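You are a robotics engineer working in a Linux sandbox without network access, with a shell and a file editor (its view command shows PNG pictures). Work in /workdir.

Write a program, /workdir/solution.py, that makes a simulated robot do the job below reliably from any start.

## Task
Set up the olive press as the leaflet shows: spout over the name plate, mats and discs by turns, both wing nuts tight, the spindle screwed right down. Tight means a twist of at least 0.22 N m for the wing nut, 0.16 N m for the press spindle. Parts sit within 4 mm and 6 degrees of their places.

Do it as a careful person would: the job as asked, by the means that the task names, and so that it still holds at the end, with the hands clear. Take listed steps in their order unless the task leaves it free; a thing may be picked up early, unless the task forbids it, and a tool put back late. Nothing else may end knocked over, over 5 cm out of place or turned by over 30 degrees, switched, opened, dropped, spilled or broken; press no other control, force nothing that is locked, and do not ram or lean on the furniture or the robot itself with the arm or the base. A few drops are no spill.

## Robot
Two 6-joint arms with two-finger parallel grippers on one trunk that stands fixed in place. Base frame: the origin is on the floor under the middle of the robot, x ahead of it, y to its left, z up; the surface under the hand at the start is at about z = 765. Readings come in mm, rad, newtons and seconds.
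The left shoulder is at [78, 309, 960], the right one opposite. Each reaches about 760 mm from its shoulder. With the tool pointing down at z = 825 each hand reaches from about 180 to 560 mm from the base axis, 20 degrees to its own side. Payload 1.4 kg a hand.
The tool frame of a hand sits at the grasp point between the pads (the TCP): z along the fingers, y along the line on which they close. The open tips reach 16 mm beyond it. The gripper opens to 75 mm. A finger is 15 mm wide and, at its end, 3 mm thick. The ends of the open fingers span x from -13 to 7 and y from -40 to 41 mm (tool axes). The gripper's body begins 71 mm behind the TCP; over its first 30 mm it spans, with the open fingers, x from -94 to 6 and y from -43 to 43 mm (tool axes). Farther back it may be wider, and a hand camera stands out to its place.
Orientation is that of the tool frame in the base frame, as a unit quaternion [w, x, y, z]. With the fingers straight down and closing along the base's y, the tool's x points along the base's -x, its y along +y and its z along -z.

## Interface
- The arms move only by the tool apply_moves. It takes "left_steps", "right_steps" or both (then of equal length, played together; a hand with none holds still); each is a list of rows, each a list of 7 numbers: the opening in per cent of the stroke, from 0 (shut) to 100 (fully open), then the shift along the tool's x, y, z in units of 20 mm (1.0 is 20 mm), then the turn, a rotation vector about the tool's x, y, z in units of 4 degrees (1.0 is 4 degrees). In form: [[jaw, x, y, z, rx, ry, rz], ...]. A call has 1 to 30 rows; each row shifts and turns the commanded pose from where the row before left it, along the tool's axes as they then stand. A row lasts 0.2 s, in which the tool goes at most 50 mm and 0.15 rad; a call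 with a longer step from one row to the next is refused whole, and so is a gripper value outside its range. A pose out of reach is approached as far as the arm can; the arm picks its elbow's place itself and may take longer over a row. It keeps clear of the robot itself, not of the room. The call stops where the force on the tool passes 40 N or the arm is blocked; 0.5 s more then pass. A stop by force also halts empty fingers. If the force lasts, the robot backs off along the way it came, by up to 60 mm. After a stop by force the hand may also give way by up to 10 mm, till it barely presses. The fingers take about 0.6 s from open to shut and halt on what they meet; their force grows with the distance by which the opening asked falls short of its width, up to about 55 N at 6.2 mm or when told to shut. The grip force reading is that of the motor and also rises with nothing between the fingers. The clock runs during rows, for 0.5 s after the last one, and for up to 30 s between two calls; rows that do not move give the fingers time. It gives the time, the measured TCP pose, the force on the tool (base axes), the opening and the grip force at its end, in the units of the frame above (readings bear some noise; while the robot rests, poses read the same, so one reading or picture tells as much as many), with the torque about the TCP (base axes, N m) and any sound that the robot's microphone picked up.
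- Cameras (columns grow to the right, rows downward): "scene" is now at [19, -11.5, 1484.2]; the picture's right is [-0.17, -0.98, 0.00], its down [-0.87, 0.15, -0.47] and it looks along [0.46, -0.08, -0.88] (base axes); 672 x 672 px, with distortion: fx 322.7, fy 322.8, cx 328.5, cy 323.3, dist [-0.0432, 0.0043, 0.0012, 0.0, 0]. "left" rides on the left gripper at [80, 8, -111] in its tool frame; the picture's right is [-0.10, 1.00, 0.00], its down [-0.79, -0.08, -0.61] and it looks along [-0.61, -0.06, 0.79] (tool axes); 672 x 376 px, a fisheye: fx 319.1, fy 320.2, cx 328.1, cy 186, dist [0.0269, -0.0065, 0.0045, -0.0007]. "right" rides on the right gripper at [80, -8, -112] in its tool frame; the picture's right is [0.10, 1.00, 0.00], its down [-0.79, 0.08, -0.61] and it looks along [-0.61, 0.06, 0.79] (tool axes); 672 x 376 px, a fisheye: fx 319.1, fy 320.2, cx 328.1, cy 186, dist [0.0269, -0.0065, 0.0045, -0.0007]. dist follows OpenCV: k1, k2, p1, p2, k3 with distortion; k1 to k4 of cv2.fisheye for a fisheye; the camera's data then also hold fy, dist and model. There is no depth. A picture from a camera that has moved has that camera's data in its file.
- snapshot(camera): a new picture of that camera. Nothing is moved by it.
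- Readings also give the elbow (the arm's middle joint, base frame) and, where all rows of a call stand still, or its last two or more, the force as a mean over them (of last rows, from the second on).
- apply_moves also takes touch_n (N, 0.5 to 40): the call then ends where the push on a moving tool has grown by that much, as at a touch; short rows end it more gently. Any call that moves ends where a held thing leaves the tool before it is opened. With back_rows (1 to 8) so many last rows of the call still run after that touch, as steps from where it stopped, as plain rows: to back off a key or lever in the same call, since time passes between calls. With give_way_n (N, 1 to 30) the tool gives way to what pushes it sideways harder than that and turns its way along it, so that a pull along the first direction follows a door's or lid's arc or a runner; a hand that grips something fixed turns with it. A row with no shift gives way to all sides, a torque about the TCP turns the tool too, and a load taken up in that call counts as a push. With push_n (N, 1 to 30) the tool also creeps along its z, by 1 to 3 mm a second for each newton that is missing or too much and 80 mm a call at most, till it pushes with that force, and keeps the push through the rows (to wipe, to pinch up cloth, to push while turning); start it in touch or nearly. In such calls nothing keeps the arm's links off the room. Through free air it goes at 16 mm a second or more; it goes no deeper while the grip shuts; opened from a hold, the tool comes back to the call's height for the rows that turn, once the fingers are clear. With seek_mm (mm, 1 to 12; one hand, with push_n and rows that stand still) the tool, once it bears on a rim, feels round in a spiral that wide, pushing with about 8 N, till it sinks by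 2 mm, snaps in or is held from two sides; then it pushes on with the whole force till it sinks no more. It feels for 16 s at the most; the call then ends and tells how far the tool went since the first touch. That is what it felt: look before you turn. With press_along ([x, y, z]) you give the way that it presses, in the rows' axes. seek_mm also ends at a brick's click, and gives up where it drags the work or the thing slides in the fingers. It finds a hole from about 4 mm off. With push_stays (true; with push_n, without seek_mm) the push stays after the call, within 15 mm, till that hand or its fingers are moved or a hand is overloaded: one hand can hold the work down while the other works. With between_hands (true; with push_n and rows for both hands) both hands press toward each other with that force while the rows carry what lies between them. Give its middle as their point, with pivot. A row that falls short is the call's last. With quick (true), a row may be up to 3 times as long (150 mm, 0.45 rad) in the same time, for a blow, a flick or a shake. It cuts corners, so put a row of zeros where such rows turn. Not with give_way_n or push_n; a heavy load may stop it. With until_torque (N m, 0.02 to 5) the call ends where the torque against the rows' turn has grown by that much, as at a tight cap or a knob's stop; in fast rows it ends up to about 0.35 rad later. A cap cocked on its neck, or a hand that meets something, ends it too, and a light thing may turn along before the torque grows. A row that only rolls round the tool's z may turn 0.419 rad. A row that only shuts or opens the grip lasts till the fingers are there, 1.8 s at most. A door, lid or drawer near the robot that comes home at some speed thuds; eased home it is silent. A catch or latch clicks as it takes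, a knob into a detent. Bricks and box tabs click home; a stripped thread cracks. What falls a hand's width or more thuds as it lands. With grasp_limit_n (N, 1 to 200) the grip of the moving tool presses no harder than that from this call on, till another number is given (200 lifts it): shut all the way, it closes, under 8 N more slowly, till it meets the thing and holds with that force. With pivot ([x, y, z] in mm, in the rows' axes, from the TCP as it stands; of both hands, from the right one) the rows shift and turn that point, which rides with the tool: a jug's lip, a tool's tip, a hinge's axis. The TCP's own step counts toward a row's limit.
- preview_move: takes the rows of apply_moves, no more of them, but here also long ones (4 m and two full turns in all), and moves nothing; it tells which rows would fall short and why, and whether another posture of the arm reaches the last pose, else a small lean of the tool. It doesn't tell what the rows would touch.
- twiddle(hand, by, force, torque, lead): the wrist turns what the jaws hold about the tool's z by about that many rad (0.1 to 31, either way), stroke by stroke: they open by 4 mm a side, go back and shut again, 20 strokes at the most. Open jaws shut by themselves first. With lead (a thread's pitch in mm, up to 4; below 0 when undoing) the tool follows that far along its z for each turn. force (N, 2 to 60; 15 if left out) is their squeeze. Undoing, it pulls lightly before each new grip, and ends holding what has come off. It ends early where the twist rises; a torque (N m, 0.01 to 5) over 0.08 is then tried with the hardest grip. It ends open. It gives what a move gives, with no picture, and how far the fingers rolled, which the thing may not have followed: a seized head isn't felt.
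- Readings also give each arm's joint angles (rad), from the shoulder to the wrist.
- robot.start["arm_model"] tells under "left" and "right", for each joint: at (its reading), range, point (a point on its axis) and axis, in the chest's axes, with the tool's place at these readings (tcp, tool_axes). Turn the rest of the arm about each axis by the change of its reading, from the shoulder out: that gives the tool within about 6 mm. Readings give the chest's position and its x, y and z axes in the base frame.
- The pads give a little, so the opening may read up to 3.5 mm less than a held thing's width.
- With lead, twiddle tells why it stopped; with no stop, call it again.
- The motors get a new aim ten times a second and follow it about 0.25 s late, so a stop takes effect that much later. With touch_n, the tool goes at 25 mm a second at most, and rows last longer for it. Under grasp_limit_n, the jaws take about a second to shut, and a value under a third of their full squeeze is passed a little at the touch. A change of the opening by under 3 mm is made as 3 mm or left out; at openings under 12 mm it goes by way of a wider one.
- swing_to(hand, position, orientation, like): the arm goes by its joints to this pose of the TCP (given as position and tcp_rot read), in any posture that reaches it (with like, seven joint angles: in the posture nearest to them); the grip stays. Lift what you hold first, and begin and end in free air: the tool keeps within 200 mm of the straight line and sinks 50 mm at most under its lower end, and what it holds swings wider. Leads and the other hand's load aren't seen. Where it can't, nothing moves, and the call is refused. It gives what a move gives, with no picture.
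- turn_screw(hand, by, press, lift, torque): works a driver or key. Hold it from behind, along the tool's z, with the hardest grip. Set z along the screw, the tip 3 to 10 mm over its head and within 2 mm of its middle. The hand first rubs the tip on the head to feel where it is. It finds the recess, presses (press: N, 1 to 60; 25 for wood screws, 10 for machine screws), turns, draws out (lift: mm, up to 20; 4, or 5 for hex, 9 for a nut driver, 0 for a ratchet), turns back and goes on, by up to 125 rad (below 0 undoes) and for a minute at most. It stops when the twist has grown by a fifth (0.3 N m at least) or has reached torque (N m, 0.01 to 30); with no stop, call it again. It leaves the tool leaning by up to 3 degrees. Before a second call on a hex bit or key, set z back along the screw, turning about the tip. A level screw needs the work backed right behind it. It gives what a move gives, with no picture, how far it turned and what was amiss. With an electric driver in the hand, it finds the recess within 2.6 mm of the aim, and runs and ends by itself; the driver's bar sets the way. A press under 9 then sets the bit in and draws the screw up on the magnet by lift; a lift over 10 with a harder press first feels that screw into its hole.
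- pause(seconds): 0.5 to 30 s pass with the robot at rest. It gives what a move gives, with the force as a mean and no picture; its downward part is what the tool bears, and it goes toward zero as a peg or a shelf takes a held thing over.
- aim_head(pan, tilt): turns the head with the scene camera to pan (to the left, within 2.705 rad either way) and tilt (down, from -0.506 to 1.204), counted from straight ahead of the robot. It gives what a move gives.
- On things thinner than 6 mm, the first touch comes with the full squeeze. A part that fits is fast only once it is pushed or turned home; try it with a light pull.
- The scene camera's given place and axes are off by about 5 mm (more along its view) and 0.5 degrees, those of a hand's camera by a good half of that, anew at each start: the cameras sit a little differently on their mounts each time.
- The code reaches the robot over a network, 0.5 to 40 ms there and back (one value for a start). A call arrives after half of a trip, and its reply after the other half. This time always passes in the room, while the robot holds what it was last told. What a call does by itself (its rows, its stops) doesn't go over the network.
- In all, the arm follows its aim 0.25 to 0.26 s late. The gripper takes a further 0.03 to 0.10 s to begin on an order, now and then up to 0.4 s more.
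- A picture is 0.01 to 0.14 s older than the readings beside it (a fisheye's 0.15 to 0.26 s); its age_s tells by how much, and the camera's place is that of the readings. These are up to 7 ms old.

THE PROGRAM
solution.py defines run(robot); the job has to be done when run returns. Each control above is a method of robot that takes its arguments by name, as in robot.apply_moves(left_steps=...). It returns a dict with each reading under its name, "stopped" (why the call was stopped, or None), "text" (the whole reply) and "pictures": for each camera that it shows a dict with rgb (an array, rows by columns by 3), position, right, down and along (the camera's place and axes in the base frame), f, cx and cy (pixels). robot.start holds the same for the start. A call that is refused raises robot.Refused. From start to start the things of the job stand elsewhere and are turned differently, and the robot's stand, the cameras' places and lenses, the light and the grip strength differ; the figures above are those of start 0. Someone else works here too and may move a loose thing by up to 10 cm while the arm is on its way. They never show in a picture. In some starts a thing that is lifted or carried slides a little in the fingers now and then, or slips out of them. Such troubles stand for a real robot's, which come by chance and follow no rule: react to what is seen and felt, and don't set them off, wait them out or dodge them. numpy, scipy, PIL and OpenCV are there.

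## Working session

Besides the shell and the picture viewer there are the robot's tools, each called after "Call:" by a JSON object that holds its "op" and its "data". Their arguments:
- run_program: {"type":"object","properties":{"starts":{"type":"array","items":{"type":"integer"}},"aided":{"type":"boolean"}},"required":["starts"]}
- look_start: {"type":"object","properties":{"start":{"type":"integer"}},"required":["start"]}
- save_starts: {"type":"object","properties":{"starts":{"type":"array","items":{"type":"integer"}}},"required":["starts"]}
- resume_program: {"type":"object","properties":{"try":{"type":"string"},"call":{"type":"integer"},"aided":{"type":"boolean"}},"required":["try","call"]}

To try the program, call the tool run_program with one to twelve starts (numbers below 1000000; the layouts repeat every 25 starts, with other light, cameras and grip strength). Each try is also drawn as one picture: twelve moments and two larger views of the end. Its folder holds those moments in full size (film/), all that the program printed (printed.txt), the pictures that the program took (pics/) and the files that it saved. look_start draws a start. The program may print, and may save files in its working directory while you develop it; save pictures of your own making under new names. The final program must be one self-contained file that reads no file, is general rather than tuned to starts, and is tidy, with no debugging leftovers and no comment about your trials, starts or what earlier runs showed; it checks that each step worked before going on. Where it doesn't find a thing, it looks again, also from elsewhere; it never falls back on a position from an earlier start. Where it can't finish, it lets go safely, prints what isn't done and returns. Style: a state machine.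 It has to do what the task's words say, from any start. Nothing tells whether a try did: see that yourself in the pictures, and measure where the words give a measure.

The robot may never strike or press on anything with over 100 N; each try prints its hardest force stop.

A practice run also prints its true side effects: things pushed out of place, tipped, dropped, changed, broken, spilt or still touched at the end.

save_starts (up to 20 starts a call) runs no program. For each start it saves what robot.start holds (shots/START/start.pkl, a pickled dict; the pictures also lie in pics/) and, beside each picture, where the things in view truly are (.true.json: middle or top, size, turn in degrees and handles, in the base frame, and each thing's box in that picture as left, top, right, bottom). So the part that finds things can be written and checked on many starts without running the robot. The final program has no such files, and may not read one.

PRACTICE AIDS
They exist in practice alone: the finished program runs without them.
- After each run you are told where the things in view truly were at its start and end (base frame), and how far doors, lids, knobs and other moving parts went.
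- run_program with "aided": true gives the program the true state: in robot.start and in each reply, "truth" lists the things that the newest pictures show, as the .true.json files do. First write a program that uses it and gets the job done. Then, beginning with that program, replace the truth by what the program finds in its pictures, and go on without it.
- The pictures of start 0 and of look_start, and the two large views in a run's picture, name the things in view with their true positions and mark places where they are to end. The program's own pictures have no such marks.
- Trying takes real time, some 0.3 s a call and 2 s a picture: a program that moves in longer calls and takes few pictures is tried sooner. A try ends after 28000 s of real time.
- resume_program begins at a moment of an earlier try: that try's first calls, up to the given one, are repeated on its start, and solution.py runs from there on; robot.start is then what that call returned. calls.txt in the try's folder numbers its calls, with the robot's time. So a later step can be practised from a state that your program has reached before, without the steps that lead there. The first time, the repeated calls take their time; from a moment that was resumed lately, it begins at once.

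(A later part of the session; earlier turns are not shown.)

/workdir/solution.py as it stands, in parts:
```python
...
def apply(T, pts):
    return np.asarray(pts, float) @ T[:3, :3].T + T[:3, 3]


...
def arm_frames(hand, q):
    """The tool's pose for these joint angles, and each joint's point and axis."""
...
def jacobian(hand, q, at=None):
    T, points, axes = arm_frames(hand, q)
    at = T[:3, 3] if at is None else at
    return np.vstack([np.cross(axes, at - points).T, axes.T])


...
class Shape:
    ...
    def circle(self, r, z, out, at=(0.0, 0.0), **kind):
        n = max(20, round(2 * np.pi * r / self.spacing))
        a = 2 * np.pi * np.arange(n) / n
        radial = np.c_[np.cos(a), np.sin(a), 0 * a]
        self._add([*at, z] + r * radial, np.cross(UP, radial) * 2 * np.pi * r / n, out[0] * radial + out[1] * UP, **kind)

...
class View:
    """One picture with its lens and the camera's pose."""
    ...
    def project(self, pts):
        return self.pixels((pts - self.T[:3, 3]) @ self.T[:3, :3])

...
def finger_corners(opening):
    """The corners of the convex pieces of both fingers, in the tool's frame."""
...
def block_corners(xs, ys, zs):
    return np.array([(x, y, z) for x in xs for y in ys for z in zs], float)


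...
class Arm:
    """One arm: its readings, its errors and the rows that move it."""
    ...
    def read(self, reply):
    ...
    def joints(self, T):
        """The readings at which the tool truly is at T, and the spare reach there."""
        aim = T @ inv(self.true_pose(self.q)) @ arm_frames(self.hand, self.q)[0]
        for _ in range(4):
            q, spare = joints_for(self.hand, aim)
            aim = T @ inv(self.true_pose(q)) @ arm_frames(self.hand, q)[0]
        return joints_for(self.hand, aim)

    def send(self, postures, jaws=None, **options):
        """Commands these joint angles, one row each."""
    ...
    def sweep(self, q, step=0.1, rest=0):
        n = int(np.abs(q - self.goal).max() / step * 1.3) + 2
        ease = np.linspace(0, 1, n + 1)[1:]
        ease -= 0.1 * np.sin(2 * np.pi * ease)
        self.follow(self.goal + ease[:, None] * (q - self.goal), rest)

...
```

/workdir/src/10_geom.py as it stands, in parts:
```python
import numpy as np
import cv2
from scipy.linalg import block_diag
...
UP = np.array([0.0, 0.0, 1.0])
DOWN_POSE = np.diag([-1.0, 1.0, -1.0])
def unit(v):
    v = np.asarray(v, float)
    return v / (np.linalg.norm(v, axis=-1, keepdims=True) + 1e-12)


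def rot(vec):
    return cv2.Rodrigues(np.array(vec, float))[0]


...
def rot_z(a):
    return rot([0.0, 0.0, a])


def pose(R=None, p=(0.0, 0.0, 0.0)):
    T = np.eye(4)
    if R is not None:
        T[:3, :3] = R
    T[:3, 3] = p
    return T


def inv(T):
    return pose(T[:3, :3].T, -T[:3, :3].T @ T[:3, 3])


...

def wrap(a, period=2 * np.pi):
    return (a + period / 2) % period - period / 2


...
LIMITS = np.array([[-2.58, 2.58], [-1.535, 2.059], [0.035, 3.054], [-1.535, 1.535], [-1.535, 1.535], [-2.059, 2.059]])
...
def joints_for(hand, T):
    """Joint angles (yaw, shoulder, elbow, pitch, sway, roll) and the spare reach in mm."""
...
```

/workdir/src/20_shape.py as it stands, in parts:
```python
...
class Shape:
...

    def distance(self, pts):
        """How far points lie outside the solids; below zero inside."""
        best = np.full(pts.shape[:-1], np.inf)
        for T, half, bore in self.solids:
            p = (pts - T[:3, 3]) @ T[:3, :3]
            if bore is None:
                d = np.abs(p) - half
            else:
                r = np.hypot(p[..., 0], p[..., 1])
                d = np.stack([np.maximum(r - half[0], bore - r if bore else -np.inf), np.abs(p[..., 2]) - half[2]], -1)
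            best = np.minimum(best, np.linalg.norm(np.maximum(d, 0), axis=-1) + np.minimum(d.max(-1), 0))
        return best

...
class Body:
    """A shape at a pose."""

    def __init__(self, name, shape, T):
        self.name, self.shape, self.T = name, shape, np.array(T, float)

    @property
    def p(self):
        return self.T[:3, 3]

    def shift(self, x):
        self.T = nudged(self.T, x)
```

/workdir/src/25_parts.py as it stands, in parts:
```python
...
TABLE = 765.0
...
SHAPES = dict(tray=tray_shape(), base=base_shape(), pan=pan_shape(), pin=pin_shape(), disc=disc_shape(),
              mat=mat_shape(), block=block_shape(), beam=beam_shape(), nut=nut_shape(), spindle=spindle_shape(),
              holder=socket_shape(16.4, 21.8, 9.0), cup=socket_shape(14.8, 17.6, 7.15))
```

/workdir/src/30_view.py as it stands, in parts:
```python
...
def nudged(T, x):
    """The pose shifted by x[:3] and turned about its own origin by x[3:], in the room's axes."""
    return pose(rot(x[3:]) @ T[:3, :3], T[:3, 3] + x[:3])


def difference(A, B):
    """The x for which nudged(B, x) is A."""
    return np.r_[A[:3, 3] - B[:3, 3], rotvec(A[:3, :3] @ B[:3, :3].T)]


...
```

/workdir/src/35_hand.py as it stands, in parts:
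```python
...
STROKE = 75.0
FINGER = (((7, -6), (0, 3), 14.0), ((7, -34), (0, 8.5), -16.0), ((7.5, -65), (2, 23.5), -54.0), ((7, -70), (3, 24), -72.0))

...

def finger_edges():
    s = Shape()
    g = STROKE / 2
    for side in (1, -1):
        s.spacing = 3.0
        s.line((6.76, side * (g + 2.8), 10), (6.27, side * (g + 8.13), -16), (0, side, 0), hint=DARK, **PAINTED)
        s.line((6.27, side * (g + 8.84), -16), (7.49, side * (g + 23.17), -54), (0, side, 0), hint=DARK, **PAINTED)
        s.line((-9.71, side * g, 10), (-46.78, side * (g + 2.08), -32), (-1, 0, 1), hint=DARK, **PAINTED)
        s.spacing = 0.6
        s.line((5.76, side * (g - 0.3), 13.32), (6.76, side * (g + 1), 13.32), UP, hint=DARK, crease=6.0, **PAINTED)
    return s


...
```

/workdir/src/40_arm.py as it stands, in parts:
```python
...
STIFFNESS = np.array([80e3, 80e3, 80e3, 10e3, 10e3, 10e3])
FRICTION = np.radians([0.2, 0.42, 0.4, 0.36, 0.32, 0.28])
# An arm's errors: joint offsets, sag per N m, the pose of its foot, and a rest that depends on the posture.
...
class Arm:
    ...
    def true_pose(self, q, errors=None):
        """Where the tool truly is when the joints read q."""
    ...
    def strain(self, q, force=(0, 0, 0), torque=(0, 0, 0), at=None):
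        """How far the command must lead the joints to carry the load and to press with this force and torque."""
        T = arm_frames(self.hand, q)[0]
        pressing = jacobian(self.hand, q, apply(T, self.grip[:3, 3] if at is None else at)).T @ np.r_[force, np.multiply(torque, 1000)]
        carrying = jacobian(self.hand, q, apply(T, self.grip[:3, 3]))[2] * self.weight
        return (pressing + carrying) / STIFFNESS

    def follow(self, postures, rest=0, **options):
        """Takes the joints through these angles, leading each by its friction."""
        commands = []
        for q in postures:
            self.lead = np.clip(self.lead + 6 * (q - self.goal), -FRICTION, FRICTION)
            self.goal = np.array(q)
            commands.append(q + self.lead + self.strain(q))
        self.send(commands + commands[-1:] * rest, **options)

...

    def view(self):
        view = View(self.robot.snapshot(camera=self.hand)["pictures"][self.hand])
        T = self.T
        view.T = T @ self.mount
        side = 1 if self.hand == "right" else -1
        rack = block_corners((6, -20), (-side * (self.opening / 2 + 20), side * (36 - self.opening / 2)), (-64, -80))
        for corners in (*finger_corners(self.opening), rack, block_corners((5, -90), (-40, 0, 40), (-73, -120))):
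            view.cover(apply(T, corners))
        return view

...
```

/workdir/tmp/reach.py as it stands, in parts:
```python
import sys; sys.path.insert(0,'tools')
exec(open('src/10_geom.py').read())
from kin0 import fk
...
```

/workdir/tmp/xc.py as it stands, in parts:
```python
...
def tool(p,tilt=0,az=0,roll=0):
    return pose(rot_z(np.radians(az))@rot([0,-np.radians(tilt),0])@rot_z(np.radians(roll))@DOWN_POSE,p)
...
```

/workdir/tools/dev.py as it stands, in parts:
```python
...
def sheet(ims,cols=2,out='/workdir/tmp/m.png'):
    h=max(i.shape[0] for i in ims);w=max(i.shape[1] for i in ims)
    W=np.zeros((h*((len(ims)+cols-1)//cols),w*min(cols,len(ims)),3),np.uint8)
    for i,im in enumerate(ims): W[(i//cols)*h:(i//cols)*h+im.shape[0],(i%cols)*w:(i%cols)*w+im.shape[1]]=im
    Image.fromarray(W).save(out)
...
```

```bash
cd /workdir && cat runs/010*/log.txt | cut -c1-220
```

```text
look 1  [ 1.48  0.54  5.34  0.8  -5.13 -2.52] base:0.63/209 tray:0.80/102 tray:0.64/76 pan:0.35/8 cup:0.43/9 disc:0.50/23 mat:0.40/50 disc:0.45/22 mat:0.42/39 mat:0.71/103 block:0.47/29 nut:0.66/34 spindle:0.69/51 holder
look 2  [-1.48  1.02 -1.28  0.07  0.04  0.05] base:0.66/263 pan:0.61/33 pin:0.29/10 cup:0.59/21 disc:0.53/29 mat:0.45/63 disc:0.69/26 mat:0.39/47 mat:0.41/14 block:0.61/53 spindle:0.69/57 holder:0.53/33 tray:0.78/89 tray
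settle [-1.1  1.9 -2.5] [-0.1  0.  -1.2] [-1.   2.2  2.7] [ 0.7  1.4 -1.8] [-1.4 -1.  -4.5] [-0.5 -0.6 -1.6]
   descend [ 0.4 -0.5 -0.7] [-1.2  1.1 -2.6] [ 1.1 -1.2 -0.9] [ 0.22 -0.39  0.45 -0.3  -0.33 -0.02] [-0.2  -0.42  0.4  -0.36  0.23 -0.25]
settle [-1.2  1.6 -2. ] [ 1.7 -1.8  1.2] [ 0.9  0.9 -0. ] [ 0.4 -0.5 -1.1] [-0.6 -0.5 -0.9] [ 0.2  1.5 -1.3]
   descend [-0.1 -0.8 -1.2] [-0.6  1.3 -2.7] [-0.5  0.5 -3.5] [-0.09 -0.5   0.01 -0.06 -0.1  -0.23] [ 0.2   0.42  0.4  -0.36 -0.01  0.07]
settle [-1.4  0.3 -0.7] [0.9 0.2 1.3] [ 0.5 -0.5  0.6] [1.2 0.7 0.3] [-2.  -1.2 -1.3] [-0.1  0.5 -0.9]
   descend [-0.6  1.5 -2. ] [-0.2  1.6  0.3] [-0.5  0.2 -0.7] [-0.02  0.13 -0.35  0.25  0.01  0.11] [-0.2  -0.42  0.4  -0.36  0.23 -0.23]
settle [-0.3 -0.  -2.1] [-0.3 -0.4 -1.4] [ 0.1  1.9 -0.6] [-0.3 -0.9 -0.6] [0.1 1.4 1.3] [-0.4  0.4  0.4]
   descend [-0.1  0.4 -1.9] [-0.9  1.4 -1.8] [-1.  -0.4 -1.7] [ 0.05 -0.18 -0.07 -0.07  0.02  0.04] [-0.18  0.42  0.4  -0.36  0.12  0.12]
settle [-0.9  3.5 -1.3] [-1.1  0.4 -1.2] [1.9 0.5 1. ] [-0.9  0.1 -2.1] [0.7 1.9 1. ] [0.8 2.8 0.9]
   descend [0.2 0.7 1.2] [-0.2  1.1 -0.4] [-0.6  1.  -1.3] [-0.06 -0.16 -0.03 -0.09 -0.19  0.14] [-0.17 -0.42  0.4  -0.36  0.24  0.02]
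settle [-0.1  2.4 -1.1] [ 0.1  1.  -0.7] [-0.4  3.   0.6] [1.1 0.7 0. ] [-1.4  0.2  0. ] [-0.2  0.4 -1.5]
   descend [-0.2 -0.7 -1.2] [-0.1 -0.7 -3. ] [-1.4 -0.8 -3.4] [ 0.02 -0.15 -0.46  0.23  0.15 -0.13] [-0.2   0.42  0.4  -0.36 -0.32  0.2 ]
settle [-0.3  0.5 -1.4] [-0.3 -1.1 -0.6] [ 0.7 -0.3 -0.4] [-1.  -0.9 -2.1] [-1.1 -0.5 -2.2] [ 1.2 -0.3  0.8]
   descend [ 0.2  0.6 -1.2] [ 0.3  0.5 -0.7] [-0.4  0.5 -0.4] [-0.19 -0.01 -0.03 -0.09  0.21 -0.26] [ 0.2  -0.42  0.4  -0.36 -0.24  0.21]
settle [-0.1 -0.6 -1.2] [-0.5  0.6 -2.8] [1.7 1.5 1.2] [ 0.7 -0.4  0.3] [ 0.3 -0.6 -0.1] [-1.3  0.9  0.2]
   descend [-0.2  0.7 -1. ] [-0.9 -2.3 -2.9] [-1.2 -0.4 -2.2] [ 0.03 -0.01 -0.48  0.35  0.04 -0.18] [ 0.2   0.42  0.4  -0.36  0.07  0.16]
settle [-1.   0.8  0.1] [ 0.1 -0.6  0.3] [-0.1  1.6 -0.4] [-0.3  1.5  0.1] [-0.4  0.4 -0.1] [ 0.3 -1.8 -0.7]
   descend [-0.7  1.2 -3. ] [ 0.  -1.2 -0.6] [-0.5 -1.4 -0.5] [ 0.15  0.42 -0.77  0.46  0.04  0.29] [-0.2  -0.42  0.4  -0.36 -0.14 -0.25]
settle [ 0.1  0.2 -0.6] [-1.   0.  -0.6] [ 0.9  1.4 -0.7] [0.4 0.8 0.7] [-0.2 -2.  -2.3] [0.4 1.2 1.3]
   descend [-1.1  0.4 -2.8] [-1.   0.3 -2.2] [-1.2  0.1 -2.1] [-0.1   0.04 -0.53  0.39  0.13 -0.06] [ 0.2   0.42  0.4  -0.36 -0.12 -0.22]
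settle [-1.   1.3 -2. ] [-0.2 -0.8  1.4] [ 0.3 -0.2  0.7] [-0.7 -0.3 -1.7] [-0.7  0.8 -0.5] [-0.6  0.1 -2.1]
   descend [-1.4 -1.1 -2. ] [-0.6 -0.1 -1.6] [-1.2  2.4 -0.6] [-0.25  0.04 -0.19  0.15 -0.02 -0.04] [ 0.2  -0.42  0.4  -0.36  0.05 -0.01]
settle [-0.8  0.7 -1.4] [-0.7 -0.6 -0.8] [-0.2  0.2 -1.3] [-0.7  1.8 -0.9] [-1.4 -0.9 -1.6] [0.9 1.  0.4]
   descend [-0.3  0.6 -2.2] [-1.9  2.3 -3.8] [-1.3  1.7 -3. ] [-0.04 -0.4  -0.01 -0.22 -0.12  0.11] [-0.09  0.42  0.4  -0.36  0.25 -0.2 ]
settle [-1.3  0.2  0. ] [-0.3 -0.1 -0.8] [0.1 0.3 0.8] [-0.3  0.4  0.3] [-1.2 -0.6 -0.4] [ 0.9 -0.1  0.6]
   descend [-0.9  1.1 -2.2] [-0.6  0.  -1.6] [-1.1  0.8 -3. ] [ 0.05 -0.13 -0.44  0.18 -0.05  0.22] [-0.17 -0.08  0.4  -0.36 -0.28 -0.2 ]
settle [-1.8  3.3 -1.6] [-1.4  0.3 -1.7] [-0.   1.3 -0.7] [ 0.3  0.3 -0.9] [-0.4  1.4 -0.6] [-0.9  0.7 -0.6]
   descend [-1.7  0.3 -3.3] [-1.   0.8 -2.7] [-0.8 -1.  -2.4] [ 0.12 -0.31  0.03 -0.14 -0.11  0.02] [-0.2   0.42  0.4  -0.36 -0.03  0.2 ]
look 3  [ 0.04 -1.13  3.08 -0.8  -3.15  1.53] base:0.64/155 tray:0.39/66 tray:0.82/126 pin:0.59/22 cup:0.58/14 disc:0.57/38 mat:0.65/91 disc:0.64/54 mat:0.63/82 mat:0.42/42 beam:0.67/32 block:0.51/16 nut:0.27/14 nut:0.32
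look 4  [ 0.16  0.25  0.03 -0.08 -0.09  0.13] base:0.61/166 disc:0.57/43 mat:0.68/99 disc:0.63/19 mat:0.66/87 mat:0.44/48 beam:0.67/64 block:0.49/20 nut:0.39/16 nut:0.32/15 spindle:0.56/27 holder:0.60/17 tray:0.42/93 tra
look 5 hand [-0.03 -0.11  1.21 -0.13 -0.03  0.03] base:0.58/57 mat:0.42/41 beam:0.61/56 block:0.55/20 nut:0.32/13 nut:0.27/13 spindle:0.56/24 holder:0.57/16 tray:0.37/89
look 6 hand [-0.14  0.05  0.34  0.02  0.01  0.03] base:0.57/57 mat:0.42/41 beam:0.63/56 block:0.56/19 nut:0.31/13 nut:0.27/13 spindle:0.56/24 holder:0.58/16 tray:0.34/89
look 7 hand [-0.14  0.15  0.23  0.01  0.01  0.02] base:0.59/57 mat:0.42/41 beam:0.61/56 block:0.56/19 nut:0.30/13 nut:0.27/13 spindle:0.56/24 holder:0.59/16 tray:0.38/89
look 8 hand [-0.12  0.08  0.16  0.01  0.    0.01] base:0.58/57 mat:0.42/41 beam:0.63/56 block:0.56/19 nut:0.30/13 nut:0.29/13 spindle:0.58/24 holder:0.59/16 tray:0.34/89
look 9 hand [-0.09  0.    0.13  0.02 -0.    0.01] base:0.59/57 mat:0.42/41 beam:0.62/56 block:0.57/19 nut:0.31/13 nut:0.27/13 spindle:0.57/24 holder:0.59/16 tray:0.36/89
```

```bash
cd /workdir && cat > tmp/x11.py <<'E'
def qfine(r,a):
    q=a.q; h=a.hand
    T,P,A=arm_frames(h,q); J=jacobian(h,q)[:3]; Je=np.cross(A,P[2]-P).T; Je[:,2:]=0
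    M=np.vstack([J/0.1,Je/0.1,np.eye(6)/0.0004]); b=np.r_[(np.array(r[h+'_position'])-T[:3,3])/0.1,(np.array(r[h+'_elbow'])-P[2])/0.1,np.zeros(6)]
    return q+np.linalg.lstsq(M,b,rcond=None)[0]
def main(R):
    r=Arm(R,'right'); q0=r.joints(tool([520,-330,900],30,0))[0]; r.sweep(q0); D=[]
    def rec(tag,q): D.append((tag,q-q0,qfine(R.last,r)-q0,r.force,r.torque,R.last['clock']))
    for a in np.r_[np.arange(0,60),np.arange(60,0,-1),np.arange(0,40)]*.05:
        q=q0+np.radians(a)*np.array([1,1,-1,1,1,1]); r.send([q]); rec('ramp',q)
    for i in range(4): r.send([q]*10); rec('rest',q)
    for j in range(5):
        for a in np.r_[np.arange(0,20),np.arange(20,0,-1)]*.08:
            q=q0+np.radians(a)*np.eye(6)[j]; r.send([q]); rec('j%d'%j,q)
    pickle.dump((q0,D),open('d.pkl','wb'))
E
cat src/*.py tmp/xc.py tmp/x11.py > solution.py
cat > tmp/t4.py <<'E'
exec(open('tools/dev.py').read())
L=[d for d in pickle.load(open(glob.glob('runs/010*/log.pkl')[0],'rb')) if d.get('tag')=='hand']
ims=[]
for d in L:
    v=View(d['pic']); v.T=d['T']; S=2.4
    im=cv2.resize((255*(v.rgb/255)**.6).astype(np.uint8),None,fx=S,fy=S,interpolation=cv2.INTER_CUBIC)
    for C in finger_corners(75)+list(globals().get('HOUSING',[block_corners((6,-94),(-43,43),(-71,-101))])):
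        cv2.polylines(im,[cv2.convexHull(((v.project(apply(d['other'],C))+.5)*S).astype(np.int32))],True,(0,255,255),1)
    cv2.circle(im,tuple(map(int,(v.project(apply(d['other'],[81,-8,-112]))+.5)*S)),3,(255,0,0),-1)
    c=(v.project(apply(d['other'],[0,0,-70]))+.5)*S
    ims.append(cv2.getRectSubPix(im,(520,480),tuple(map(float,c)))[::-1,::-1])
sheet(ims,3)
E
python tmp/t4.py
```

```text
(no output)
```

Call:
{"op": "run_program", "data": {"starts": [1], "aided": true}}

```text
start 1: the program ran to its end; ended at 278 s after 365 calls; force stops 0; side effects: none; picture: runs/011_start1/film.png
truly, at the start (base frame, mm): olive press base middle [511.0, -60.0, 846.0], turned -90.0 degrees; oil pan middle [333.0, 232.0, 783.0], turned -20.0 degrees; centre pin middle [330.0, 126.0, 809.0], turned -90.0 degrees; steel disc middle [520.0, 129.0, 787.0], turned -90.0 degrees; filled olive mat middle [420.0, 130.0, 791.0], turned -90.0 degrees; steel disc middle [431.0, 230.0, 787.0], turned -90.0 degrees; filled olive mat middle [526.0, 229.0, 791.0], turned -90.0 degrees; filled olive mat middle [426.0, -238.0, 791.0], turned -91.0 degrees; cross beam middle [330.0, -306.0, 791.0], turned -91.0 degrees; pressing block middle [640.0, -352.0, 778.0], turned -125.0 degrees; wing nut middle [465.0, -325.0, 784.0], turned -70.0 degrees; wing nut middle [383.0, -398.0, 784.0], turned -127.0 degrees; press spindle middle [531.0, -250.0, 803.0], turned -81.0 degrees; press part tray middle [426.0, 195.0, 778.0], turned -90.0 degrees; press part tray middle [430.0, -308.0, 780.0], turned -91.0 degrees
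truly, at the end (base frame, mm): olive press base middle [511.0, -60.0, 846.0], turned -90.0 degrees; oil pan middle [333.0, 232.0, 783.0], turned -20.0 degrees; centre pin middle [330.0, 126.0, 809.0], turned -90.0 degrees; steel disc middle [520.0, 129.0, 787.0], turned -90.0 degrees; filled olive mat middle [420.0, 130.0, 791.0], turned -90.0 degrees; steel disc middle [431.0, 230.0, 787.0], turned -90.0 degrees; filled olive mat middle [526.0, 229.0, 791.0], turned -90.0 degrees; filled olive mat middle [426.0, -238.0, 791.0], turned -91.0 degrees; cross beam middle [330.0, -306.0, 791.0], turned -91.0 degrees; pressing block middle [640.0, -352.0, 778.0], turned -125.0 degrees; wing nut middle [465.0, -325.0, 784.0], turned -70.0 degrees; wing nut middle [383.0, -398.0, 784.0], turned -127.0 degrees; press spindle middle [531.0, -250.0, 803.0], turned -81.0 degrees; press part tray middle [430.0, -308.0, 780.0], turned -91.0 degrees; press part tray middle [426.0, 195.0, 778.0], turned -90.0 degrees; olive press leaflet middle [734.0, -78.0, 898.0], turned -88.0 degrees
```

View /workdir/tmp/m.png

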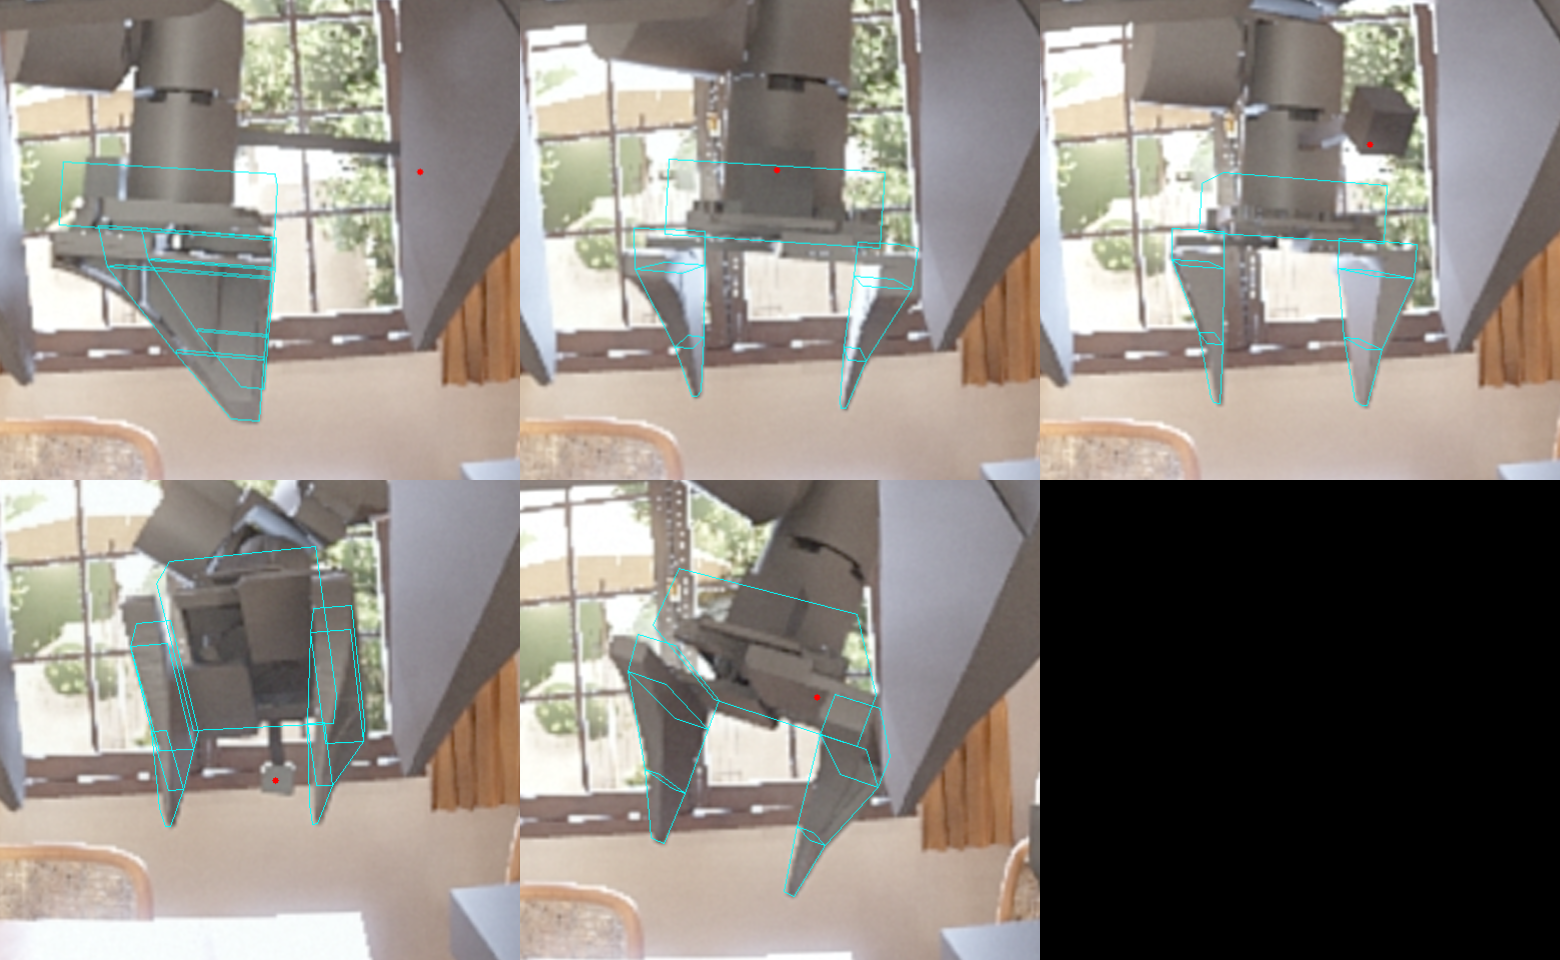

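```bash
cd /workdir && cat >> tools/dev.py <<'E'
def plot(series,w=400,h=220,label='',ylim=None):
    im=np.full((h,w,3),255,np.uint8); X=np.concatenate([s[0] for s in series]); Y=np.concatenate([s[1] for s in series]); x0,x1=X.min(),X.max(); y0,y1=ylim or (Y.min(),Y.max())
    f=lambda x,y:np.c_[(np.array(x)-x0)/(x1-x0+1e-9)*(w-10)+5,h-5-(np.array(y)-y0)/(y1-y0+1e-9)*(h-25)].astype(np.int32)
    cv2.polylines(im,[f([x0,x1],[0,0])],False,(200,200,200))
    for s,c in zip(series,[(200,0,0),(0,140,0),(0,0,220),(0,0,0),(200,0,200),(0,170,170)]*9): cv2.polylines(im,[f(*s)],False,c,1,cv2.LINE_AA)
    cv2.putText(im,'%s x %.3g..%.3g y %.4g..%.4g'%(label,x0,x1,y0,y1),(3,12),0,.4,(0,0,0)); return im
E
cat > tmp/t5.py <<'E'
exec(open('tools/dev.py').read())
q0,D=pickle.load(open(glob.glob('runs/011*/d.pkl')[0],'rb')); ims=[]
def g(tag): return [np.degrees([d[k] for d in D if d[0]==tag]) for k in(1,2)]
c,r=g('ramp')
for j in range(6): ims.append(plot([(c[s,j],(c-r)[s,j]) for s in(slice(0,61),slice(60,121),slice(120,160))],label='all j%d'%j,ylim=(-.8,.8)))
for j in range(5):
    c,r=g('j%d'%j); ims.append(plot([(c[:,j],(c-r)[:,j])],label='single j%d'%j,ylim=(-.8,.8)))
c,r=g('rest'); print(c-r)
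sheet(ims,3)
E
python tmp/t5.py
```

```text
[[ 0.12 -0.38  0.95 -0.75  0.27  0.16]
 [ 0.12 -0.38  0.95 -0.75  0.27  0.16]
 [ 0.12 -0.38  0.95 -0.75  0.27  0.16]
 [ 0.12 -0.38  0.95 -0.75  0.27  0.16]]
```

View /workdir/tmp/m.png

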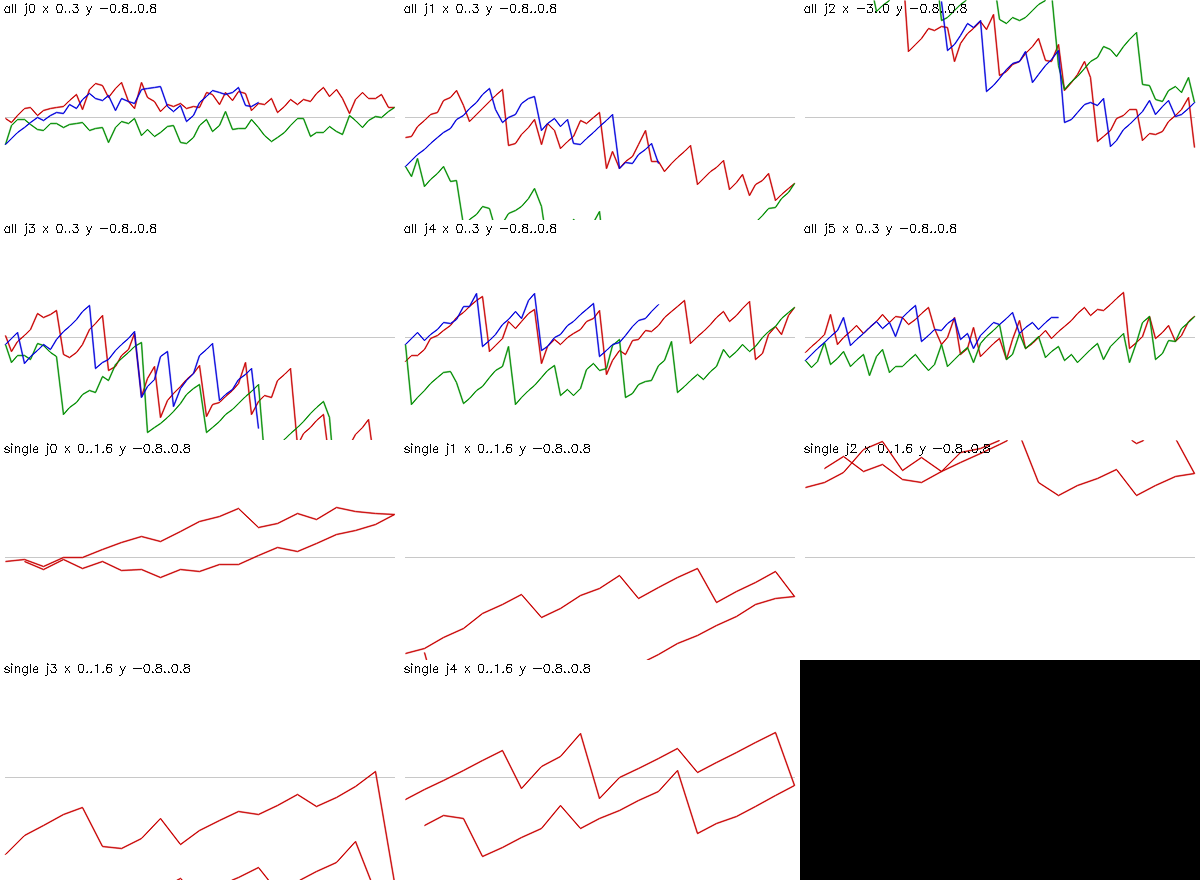

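```bash
cd /workdir && cat > tmp/t5.py <<'E'
exec(open('tools/dev.py').read())
q0,D=pickle.load(open(glob.glob('runs/011*/d.pkl')[0],'rb')); U=np.array([1,1,1,57.3,57.3,57.3]); O=[]
for tag,c,r,F,M,_ in D:
    qa=q0+r+jacobian('right',q0+r).T@np.r_[-F,-M*1000]/STIFFNESS
    O.append(np.r_[difference(arm_frames('right',qa)[0],arm_frames('right',q0+c)[0])*U,difference(arm_frames('right',q0+r)[0],arm_frames('right',q0+c)[0])*U,joints_for('right',arm_frames('right',q0+c)[0])[1]])
O=np.array(O)
for i in range(0,360,20): print(i,D[i][0],O[i:i+20].mean(0))
E
python tmp/t5.py; sed -n 1,6p runs/011*/calls.txt | cut -c1-400
```

```text
0 ramp [  8.44  -0.74   5.14  -0.02  -2.11  -0.09   0.05  -1.1    0.21  -0.01  -0.02  -0.22 116.41]
20 ramp [  8.95  -0.3    6.15   0.1   -1.96   0.01   1.03  -1.14   1.13  -0.     0.04  -0.12 113.58]
40 ramp [  8.05  -1.71   4.16  -0.1   -1.32  -0.25   2.05  -1.47   1.3   -0.04   0.14  -0.31 110.77]
60 ramp [ -0.71   0.7   -2.38   0.09   1.17   0.17   1.94   0.77  -1.1    0.1    0.53   0.15 110.63]
80 ramp [ -7.35  -0.06  -7.66   0.02   2.74   0.11   1.32   1.58  -3.39   0.26   0.65   0.32 113.44]
100 ramp [ -4.42   0.98  -5.33   0.18   1.63   0.33   0.24   1.51  -3.27   0.28   0.52   0.43 116.27]
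120 ramp [  2.79  -0.22   1.85  -0.    -0.68  -0.1   -0.07  -0.59  -0.26  -0.07   0.06  -0.13 116.41]
140 ramp [  6.3   -0.7    3.49   0.09  -1.27  -0.14   1.    -1.43   1.05  -0.03   0.    -0.27 113.58]
160 rest [ -2.43   0.7   -3.65   0.46   1.55   0.03   1.22  -0.88  -2.51   0.15   0.72  -0.04 116.66]
180 j0 [ -3.45   0.6   -4.45   0.34   1.63   0.15   1.02  -0.22  -2.73   0.2    0.59   0.1  117.77]
200 j0 [  2.93  -0.34   0.58   0.02  -0.15   0.04   1.84   0.45   0.11   0.17   0.12   0.08 117.77]
220 j1 [  2.02  -0.29  -0.95   0.06   0.18   0.07   1.56   0.55  -1.37   0.19   0.32   0.12 117.77]
240 j1 [ -6.71   1.79  -6.88   0.46   2.52   0.18   2.02   0.59  -2.66   0.19   0.42   0.13 119.15]
260 j2 [ -0.61   0.25  -3.34   0.12   0.92   0.18   1.54   0.35  -2.82   0.18   0.45   0.1  120.88]
280 j2 [ -0.37  -0.73  -1.87   0.03   0.8   -0.03   1.56   0.15  -2.57   0.19   0.46   0.07 117.88]
300 j3 [  0.5   -0.19  -1.44   0.15   0.69   0.09   1.69  -0.05  -0.88   0.18   0.41   0.05 117.77]
320 j3 [  0.63  -0.82  -1.39  -0.05   0.69  -0.11   1.92  -0.34  -0.77   0.     0.38  -0.   117.77]
340 j4 [  2.03  -1.01  -0.79  -0.06   0.24  -0.01   2.23   0.05  -1.08   0.14   0.22   0.11 117.77]
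1 3.2 s apply_moves
2 3.9 s apply_moves
3 4.6 s apply_moves
4 5.4 s apply_moves
5 6.1 s apply_moves
6 6.8 s apply_moves
```

```bash
cd /workdir && python - <<'E'
s=open('src/35_hand.py').read()
s=s.replace('''def finger_edges():''','''class Hull:
    """The whole hand at one opening, as convex pieces."""

    def __init__(self, opening):
        ring = [(29 * np.cos(a) - 44, 29 * np.sin(a)) for a in np.arange(8) * np.pi / 4]
        pieces = finger_corners(opening) + [
            block_corners((6, -94), (-43, 43), (-63, -90)), block_corners((72, 106), (-22, 22), (-104, -140)),
            block_corners((-20, 80), (-12, 12), (-110, -128)), np.array([(x, y, z) for x, y in ring for z in (-86, -196)])]
        for side in (1, -1):
            pieces.append(np.array([(x, side * (opening / 2 + y), z) for x, z, ys in (
                (-47, -32, (2, 5)), (-47, -72, (2, 23)), (-94, -57, (2, 16)), (-94, -72, (2, 16))) for y in ys]))
        self.corners = np.unique(np.vstack(pieces), axis=0)
        planes = [np.unique(ConvexHull(p).equations.round(4), axis=0) for p in pieces]
        self.planes, self.firsts = np.vstack(planes), np.cumsum([0] + [len(p) for p in planes[:-1]])

    def distance(self, pts):
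        return np.maximum.reduceat(self.planes[:, :3] @ pts.T + self.planes[:, 3:], self.firsts).min(0)


hull_at = functools.lru_cache(None)(Hull)


def finger_edges():''')
s=s.replace("(0, 3), 14.0)","(0, 3), 13.5)")
open('src/35_hand.py','w').write(s)
s=open('src/10_geom.py').read()
s=s.replace("import numpy as np\nimport cv2","import functools\nimport itertools\n\nimport cv2\nimport numpy as np")
s=s.replace("def wrap(","""def raised(T, dz):
    return pose(T[:3, :3], T[:3, 3] + dz * UP)


def turned(angle, p=(0.0, 0.0, 0.0)):
    return pose(rot_z(angle), p)


def yaw_of(T):
    return np.arctan2(T[1, 0] - T[0, 1], T[0, 0] + T[1, 1])


def tilt_of(T):
    return np.degrees(np.arccos(np.clip(T[2, 2], -1, 1)))


def wrap(""")
open('src/10_geom.py','w').write(s)
s=open('src/20_shape.py').read()
s=s.replace('''    def distance(self, pts):''','''    @functools.cached_property
    def beads(self):
        """Rows of centre and radius of small balls that line the thing's edges."""
        return np.vstack([self.edges[:, [0, 1, 2, 12]], *[np.r_[centre, r] for centre, r, _ in self.balls]])

    def distance(self, pts):''')
open('src/20_shape.py','w').write(s)
s=open('src/40_arm.py').read()
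s=s.replace("FRICTION = np.radians([0.2, 0.42, 0.4, 0.36, 0.32, 0.28])","FRICTION = np.radians([0.1, 0.27, 0.24, 0.24, 0.15, 0.1])\nSHAKE = np.radians([0.4, 0.8, -0.8, 0.8, -0.65, 0.65])")
s=s.replace("self.lead + 6 * (q - self.goal)","self.lead + (q - self.goal)")
s=s.replace('''    def view(self):''','''    @property
    def aim(self):
        return self.true_pose(self.goal)

    def line(self, T, step=10.0, rest=0):
        start = self.aim
        x = difference(T, start)
        n = int(max(np.linalg.norm(x[:3]), 250 * np.linalg.norm(x[3:])) / step) + 1
        self.follow([self.joints(nudged(start, x * k / n))[0] for k in range(1, n + 1)], rest)

    def shake(self, size=1.0):
        """Frees the joints from their friction by a dying tremor about the goal."""
        self.lead = np.zeros(6)
        middle = self.goal + self.strain(self.goal)
        self.send([middle + a * SHAKE for a in (1, -0.85, 0.72, -0.6, 0.5, -0.4, 0.3, -0.2, 0) if abs(a) <= size])

    def settle(self, T, within=0.6, tries=4):
        """Brings the tool to T in free air and trims the command by what is missing."""
        self.goal = self.joints(T)[0]
        for _ in range(tries):
            self.shake()
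            want, got = arm_frames(self.hand, self.goal)[0], arm_frames(self.hand, self.q)[0]
            if np.linalg.norm((got @ self.grip - want @ self.grip)[:3, 3] * [1, 1, 0.5]) < within:
                return
            self.command = got @ inv(want) @ self.command

    def set_jaws(self, opening, **options):
        self.send([joints_for(self.hand, self.command)[0]], [opening], **options)

    def view(self):''')
open('src/40_arm.py','w').write(s)
E
cat > src/60_plan.py <<'E'


# ------------------------------------------------------------------ planning

class Setback(Exception):
    """A step did not work; the state machine looks again and goes on from what it sees."""


class Room:
    """Things to keep clear of."""

    def __init__(self, bodies):
        self.bodies = [(b.shape, inv(b.T)) for b in bodies]
        self.beads = np.vstack([np.c_[apply(b.T, b.shape.beads[:, :3]), b.shape.beads[:, 3]] for b in bodies])
        corners = [apply(b.T, b.shape.beads[:, :3]) for b in bodies]
        self.bounds = [(c.min(0) - 40, c.max(0) + 40) for c in corners]

    def distance(self, pts, radius=0.0):
        gap = np.minimum(pts[:, 2] - TABLE, 30.0 + radius)
        for (shape, back), (lo, hi) in zip(self.bodies, self.bounds):
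            near = np.all((pts > lo) & (pts < hi), 1)
            if near.any():
                gap[near] = np.minimum(gap[near], shape.distance(apply(back, pts[near])))
        return np.min(gap - radius)

    def hand_gap(self, T, opening):
        hull = hull_at(round(opening))
        local = (self.beads[:, :3] - T[:3, 3]) @ T[:3, :3]
        near = (local[:, 2] < 50) & (np.abs(local[:, 1]) < 95) & (np.abs(local[:, 0]) < 135)
        return min(self.distance(apply(T, hull.corners)), np.min(hull.distance(local[near]) - self.beads[near, 3], initial=30.0))

    def load_gap(self, shape, T):
        local = (self.beads[:, :3] - T[:3, 3]) @ T[:3, :3]
        near = np.all((local > shape.beads[:, :3].min(0) - 35) & (local < shape.beads[:, :3].max(0) + 35), 1)
        return min(self.distance(apply(T, shape.beads[:, :3]), shape.beads[:, 3]),
                   np.min(shape.distance(local[near]) - self.beads[near, 3], initial=30.0))

    def gap(self, arm, q):
        """The least distance from the arm at these joint angles, with its load, to anything."""
        T, points = arm.true_pose(q), arm_frames(arm.hand, q)[1]
        links = np.array([points[3], points[4], 0.7 * points[3] + 0.3 * points[2]])
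        gap = min(self.hand_gap(T, arm.opening), self.distance(links, 38.0))
        return min(gap, self.load_gap(arm.held.shape, T @ arm.grip)) if arm.held else gap


def ease_of(q, spare):
    """How far a posture is from the arm's limits, in mm of reach or degrees; below zero beyond them."""
    return min(spare - 3.0, np.degrees(min(np.min(q - LIMITS[:, 0]), np.min(LIMITS[:, 1] - q))) - 2.0, np.degrees(q[1] + 0.75))


def route(arm, room, goal):
    """Legs of joint angles that take the arm to the goal pose with room to spare."""
    ends = [(arm.goal, arm.aim), (arm.joints(goal)[0], goal)]
    floors = [min(room.gap(arm, q), 6.0) - 1.0 for q, _ in ends]

    def clear(postures, most):
        for q in postures:
            p = arm.true_pose(q)[:3, 3]
            wanted = min(most, *[f + 0.2 * max(np.linalg.norm(p - T[:3, 3]) - 70, 0) for f, (_, T) in zip(floors, ends)])
            if room.gap(arm, q) < wanted:
                return False
        return True

    def between(a, b):
        steps = np.linspace(0, 1, int(np.abs((b - a) * [550, 500, 400, 250, 200, 150]).max() / 14) + 3)[1:-1]
        return (a + s * (b - a) for s in sorted(steps, key=lambda s: (s * 7.3) % 1))

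    def exits(q, T, most):
        found = [[q]]
        for way in [UP] + [unit([np.cos(a), np.sin(a), rise]) for rise in (1.5, 0.5) for a in np.radians([180, 140, 220, 100, 260])]:
            leg = [q]
            for k in range(1, 17):
                step, spare = arm.joints(pose(T[:3, :3], T[:3, 3] + 15 * k * way))
                if ease_of(step, spare) < 0 or not clear([step], most):
                    break
                leg = leg + [step]
                if k in (3, 6, 9, 12, 16):
                    found.append(leg)
        return found

    for most in (22.0, 10.0):
        if clear(between(ends[0][0], ends[1][0]), most):
            return [], ends[1][0], []
        pairs = sorted(itertools.product(*[exits(q, T, most) for q, T in ends]), key=lambda pair: len(pair[0]) + len(pair[1]))
        for out, back in pairs:
            if clear(between(out[-1], back[-1]), most):
                return out[1:], back[-1], back[-2::-1]
    raise Setback("no free way for the " + arm.hand + " arm")


def travel(arm, room, goal, rest=1):
    out, over, back = route(arm, room, goal)
    if out:
        arm.follow(out)
    arm.sweep(over, rest=0 if back else rest)
    if back:
        arm.follow(back, rest)


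def grasp(centre, heading, pitch, pad=(1.0, 7.0), lean=0.0):
    """The tool's pose in a part's frame: its pad point at the centre, fingers pitched toward the heading."""
    R = rot_z(np.radians(heading)) @ rot([np.radians(lean), 0, 0]) @ rot([0, -np.radians(pitch), 0]) @ DOWN_POSE
    return pose(R, np.array(centre, float) - R @ [pad[0], 0.0, pad[1]])
E
sed -i 's/return np.vstack(\[self.edges\[:, \[0, 1, 2, 12\]\], /thin = self.edges[self.edges[:, 12] < 9]\n        return np.vstack([thin[:, [0, 1, 2, 12]], /' src/20_shape.py
cat > tmp/t6.py <<'E'
exec(open('tools/dev.py').read())
for bx,by in((511,-60),(552,-14)):
  B=Body('base',SHAPES['base'],turned(0,(bx,by,765))); pan=Body('pan',SHAPES['pan'],raised(B.T,33))
  for name,room,zs,op,c in (('pan',Room([B]),(33,50),66,13),('mat',Room([B,pan]),(52,120),68,6)):
   for h in ('left','right') if name=='mat' else ('left',):
    print(bx,name,h)
    for az in np.array([15,0,-10,-20,-30,-45])*(1 if h=='left' else -1):
        o=''
        for t in(20,25,30,35,40,45):
            Ts=[raised(B.T,z)@grasp((0,0,c),az,t) for z in np.linspace(*zs,5)]
            o+='  %4.0f/%4.0f'%(min(ease_of(*joints_for(h,T)) for T in Ts),min(room.hand_gap(T,op) for T in Ts))
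        print('  az',az,'\t',o)
t=time.time(); [room.hand_gap(Ts[0],60) for i in range(100)]; print(time.time()-t)
E
python tmp/t6.py
```

```text
511 pan left
  az 15 	    -32/   3   -19/   3    -7/   3     5/   3    17/   2    29/   2
  az 0 	    -24/   3    -7/   3    10/   3    27/   3    43/   3    56/   3
  az -10 	    -20/   3    -0/   3    19/   3    38/   3    56/   3    63/   3
  az -20 	    -17/   3     4/   2    25/   3    45/   3    65/   2    68/   2
  az -30 	    -15/  -1     7/  -1    28/  -1    50/  -1    66/  -1    69/  -1
  az -45 	    -15/  -3     7/  -1    29/  -1    50/  -5    66/  -8    69/ -11
511 mat left
  az 15 	    -49/   3   -36/   4   -24/   3   -12/   4     1/   4    13/   4
  az 0 	    -41/   4   -24/   4    -7/   4    10/   4    27/   4    43/   4
  az -10 	    -37/   4   -18/   4     1/   4    21/   4    40/   4    58/   4
  az -20 	    -34/   2   -13/   2     7/   2    28/   2    49/   2    66/   2
  az -30 	    -32/  -0   -11/  -2    11/  -2    33/  -2    54/  -2    69/  -2
  az -45 	    -32/  -3   -10/  -2    11/  -0    33/  -4    55/  -8    69/ -12
511 mat right
  az -15 	     19/   3    29/   4    36/   3    44/   4    51/   4    53/   4
  az 0 	     25/   4    35/   4    44/   4    53/   4    61/   4    63/   4
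  az 10 	     28/   4    38/   4    47/   4    57/   4    66/   4    68/   4
  az 20 	     29/   2    39/   2    49/   2    59/   2    68/   2    66/   2
  az 30 	     29/  -0    40/  -2    50/  -2    59/  -2    69/  -2    66/  -2
  az 45 	     28/  -3    38/  -2    48/  -0    57/  -4    66/  -8    68/ -12
552 pan left
  az 15 	    -35/   3   -20/   3    -6/   3     8/   3    22/   2    36/   2
  az 0 	    -27/   3    -9/   3     9/   3    27/   3    45/   3    60/   3
  az -10 	    -24/   3    -4/   3    16/   3    36/   3    56/   3    66/   3
  az -20 	    -22/   3    -0/   2    21/   3    42/   3    63/   2    67/   2
  az -30 	    -21/  -1     1/  -1    23/  -1    44/  -1    65/  -1    68/  -1
  az -45 	    -22/  -3    -0/  -1    21/  -1    42/  -5    63/  -8    67/ -11
552 mat left
  az 15 	    -52/   3   -37/   4   -23/   3    -8/   4     6/   4    20/   4
  az 0 	    -45/   4   -26/   4    -8/   4    10/   4    29/   4    47/   4
  az -10 	    -41/   4   -21/   4    -1/   4    19/   4    39/   4    59/   4
  az -20 	    -39/   2   -18/   2     4/   2    25/   2    46/   2    67/   2
  az -30 	    -38/  -0   -16/  -2     6/  -2    28/  -2    49/  -2    68/  -2
  az -45 	    -39/  -3   -18/  -2     4/  -0    25/  -4    46/  -8    67/ -12
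552 mat right
  az -15 	    -37/   3   -22/   4    -7/   3     9/   4    24/   4    39/   4
  az 0 	    -30/   4   -11/   4     8/   4    27/   4    45/   4    61/   4
  az 10 	    -27/   4    -6/   4    14/   4    35/   4    55/   4    66/   4
  az 20 	    -25/   2    -3/   2    18/   2    40/   2    59/   2    70/   2
  az 30 	    -24/  -0    -2/  -2    19/  -2    41/  -2    60/  -2    71/  -2
  az 45 	    -26/  -3    -5/  -2    17/  -0    38/  -4    58/  -8    68/ -12
0.06432723999023438
```

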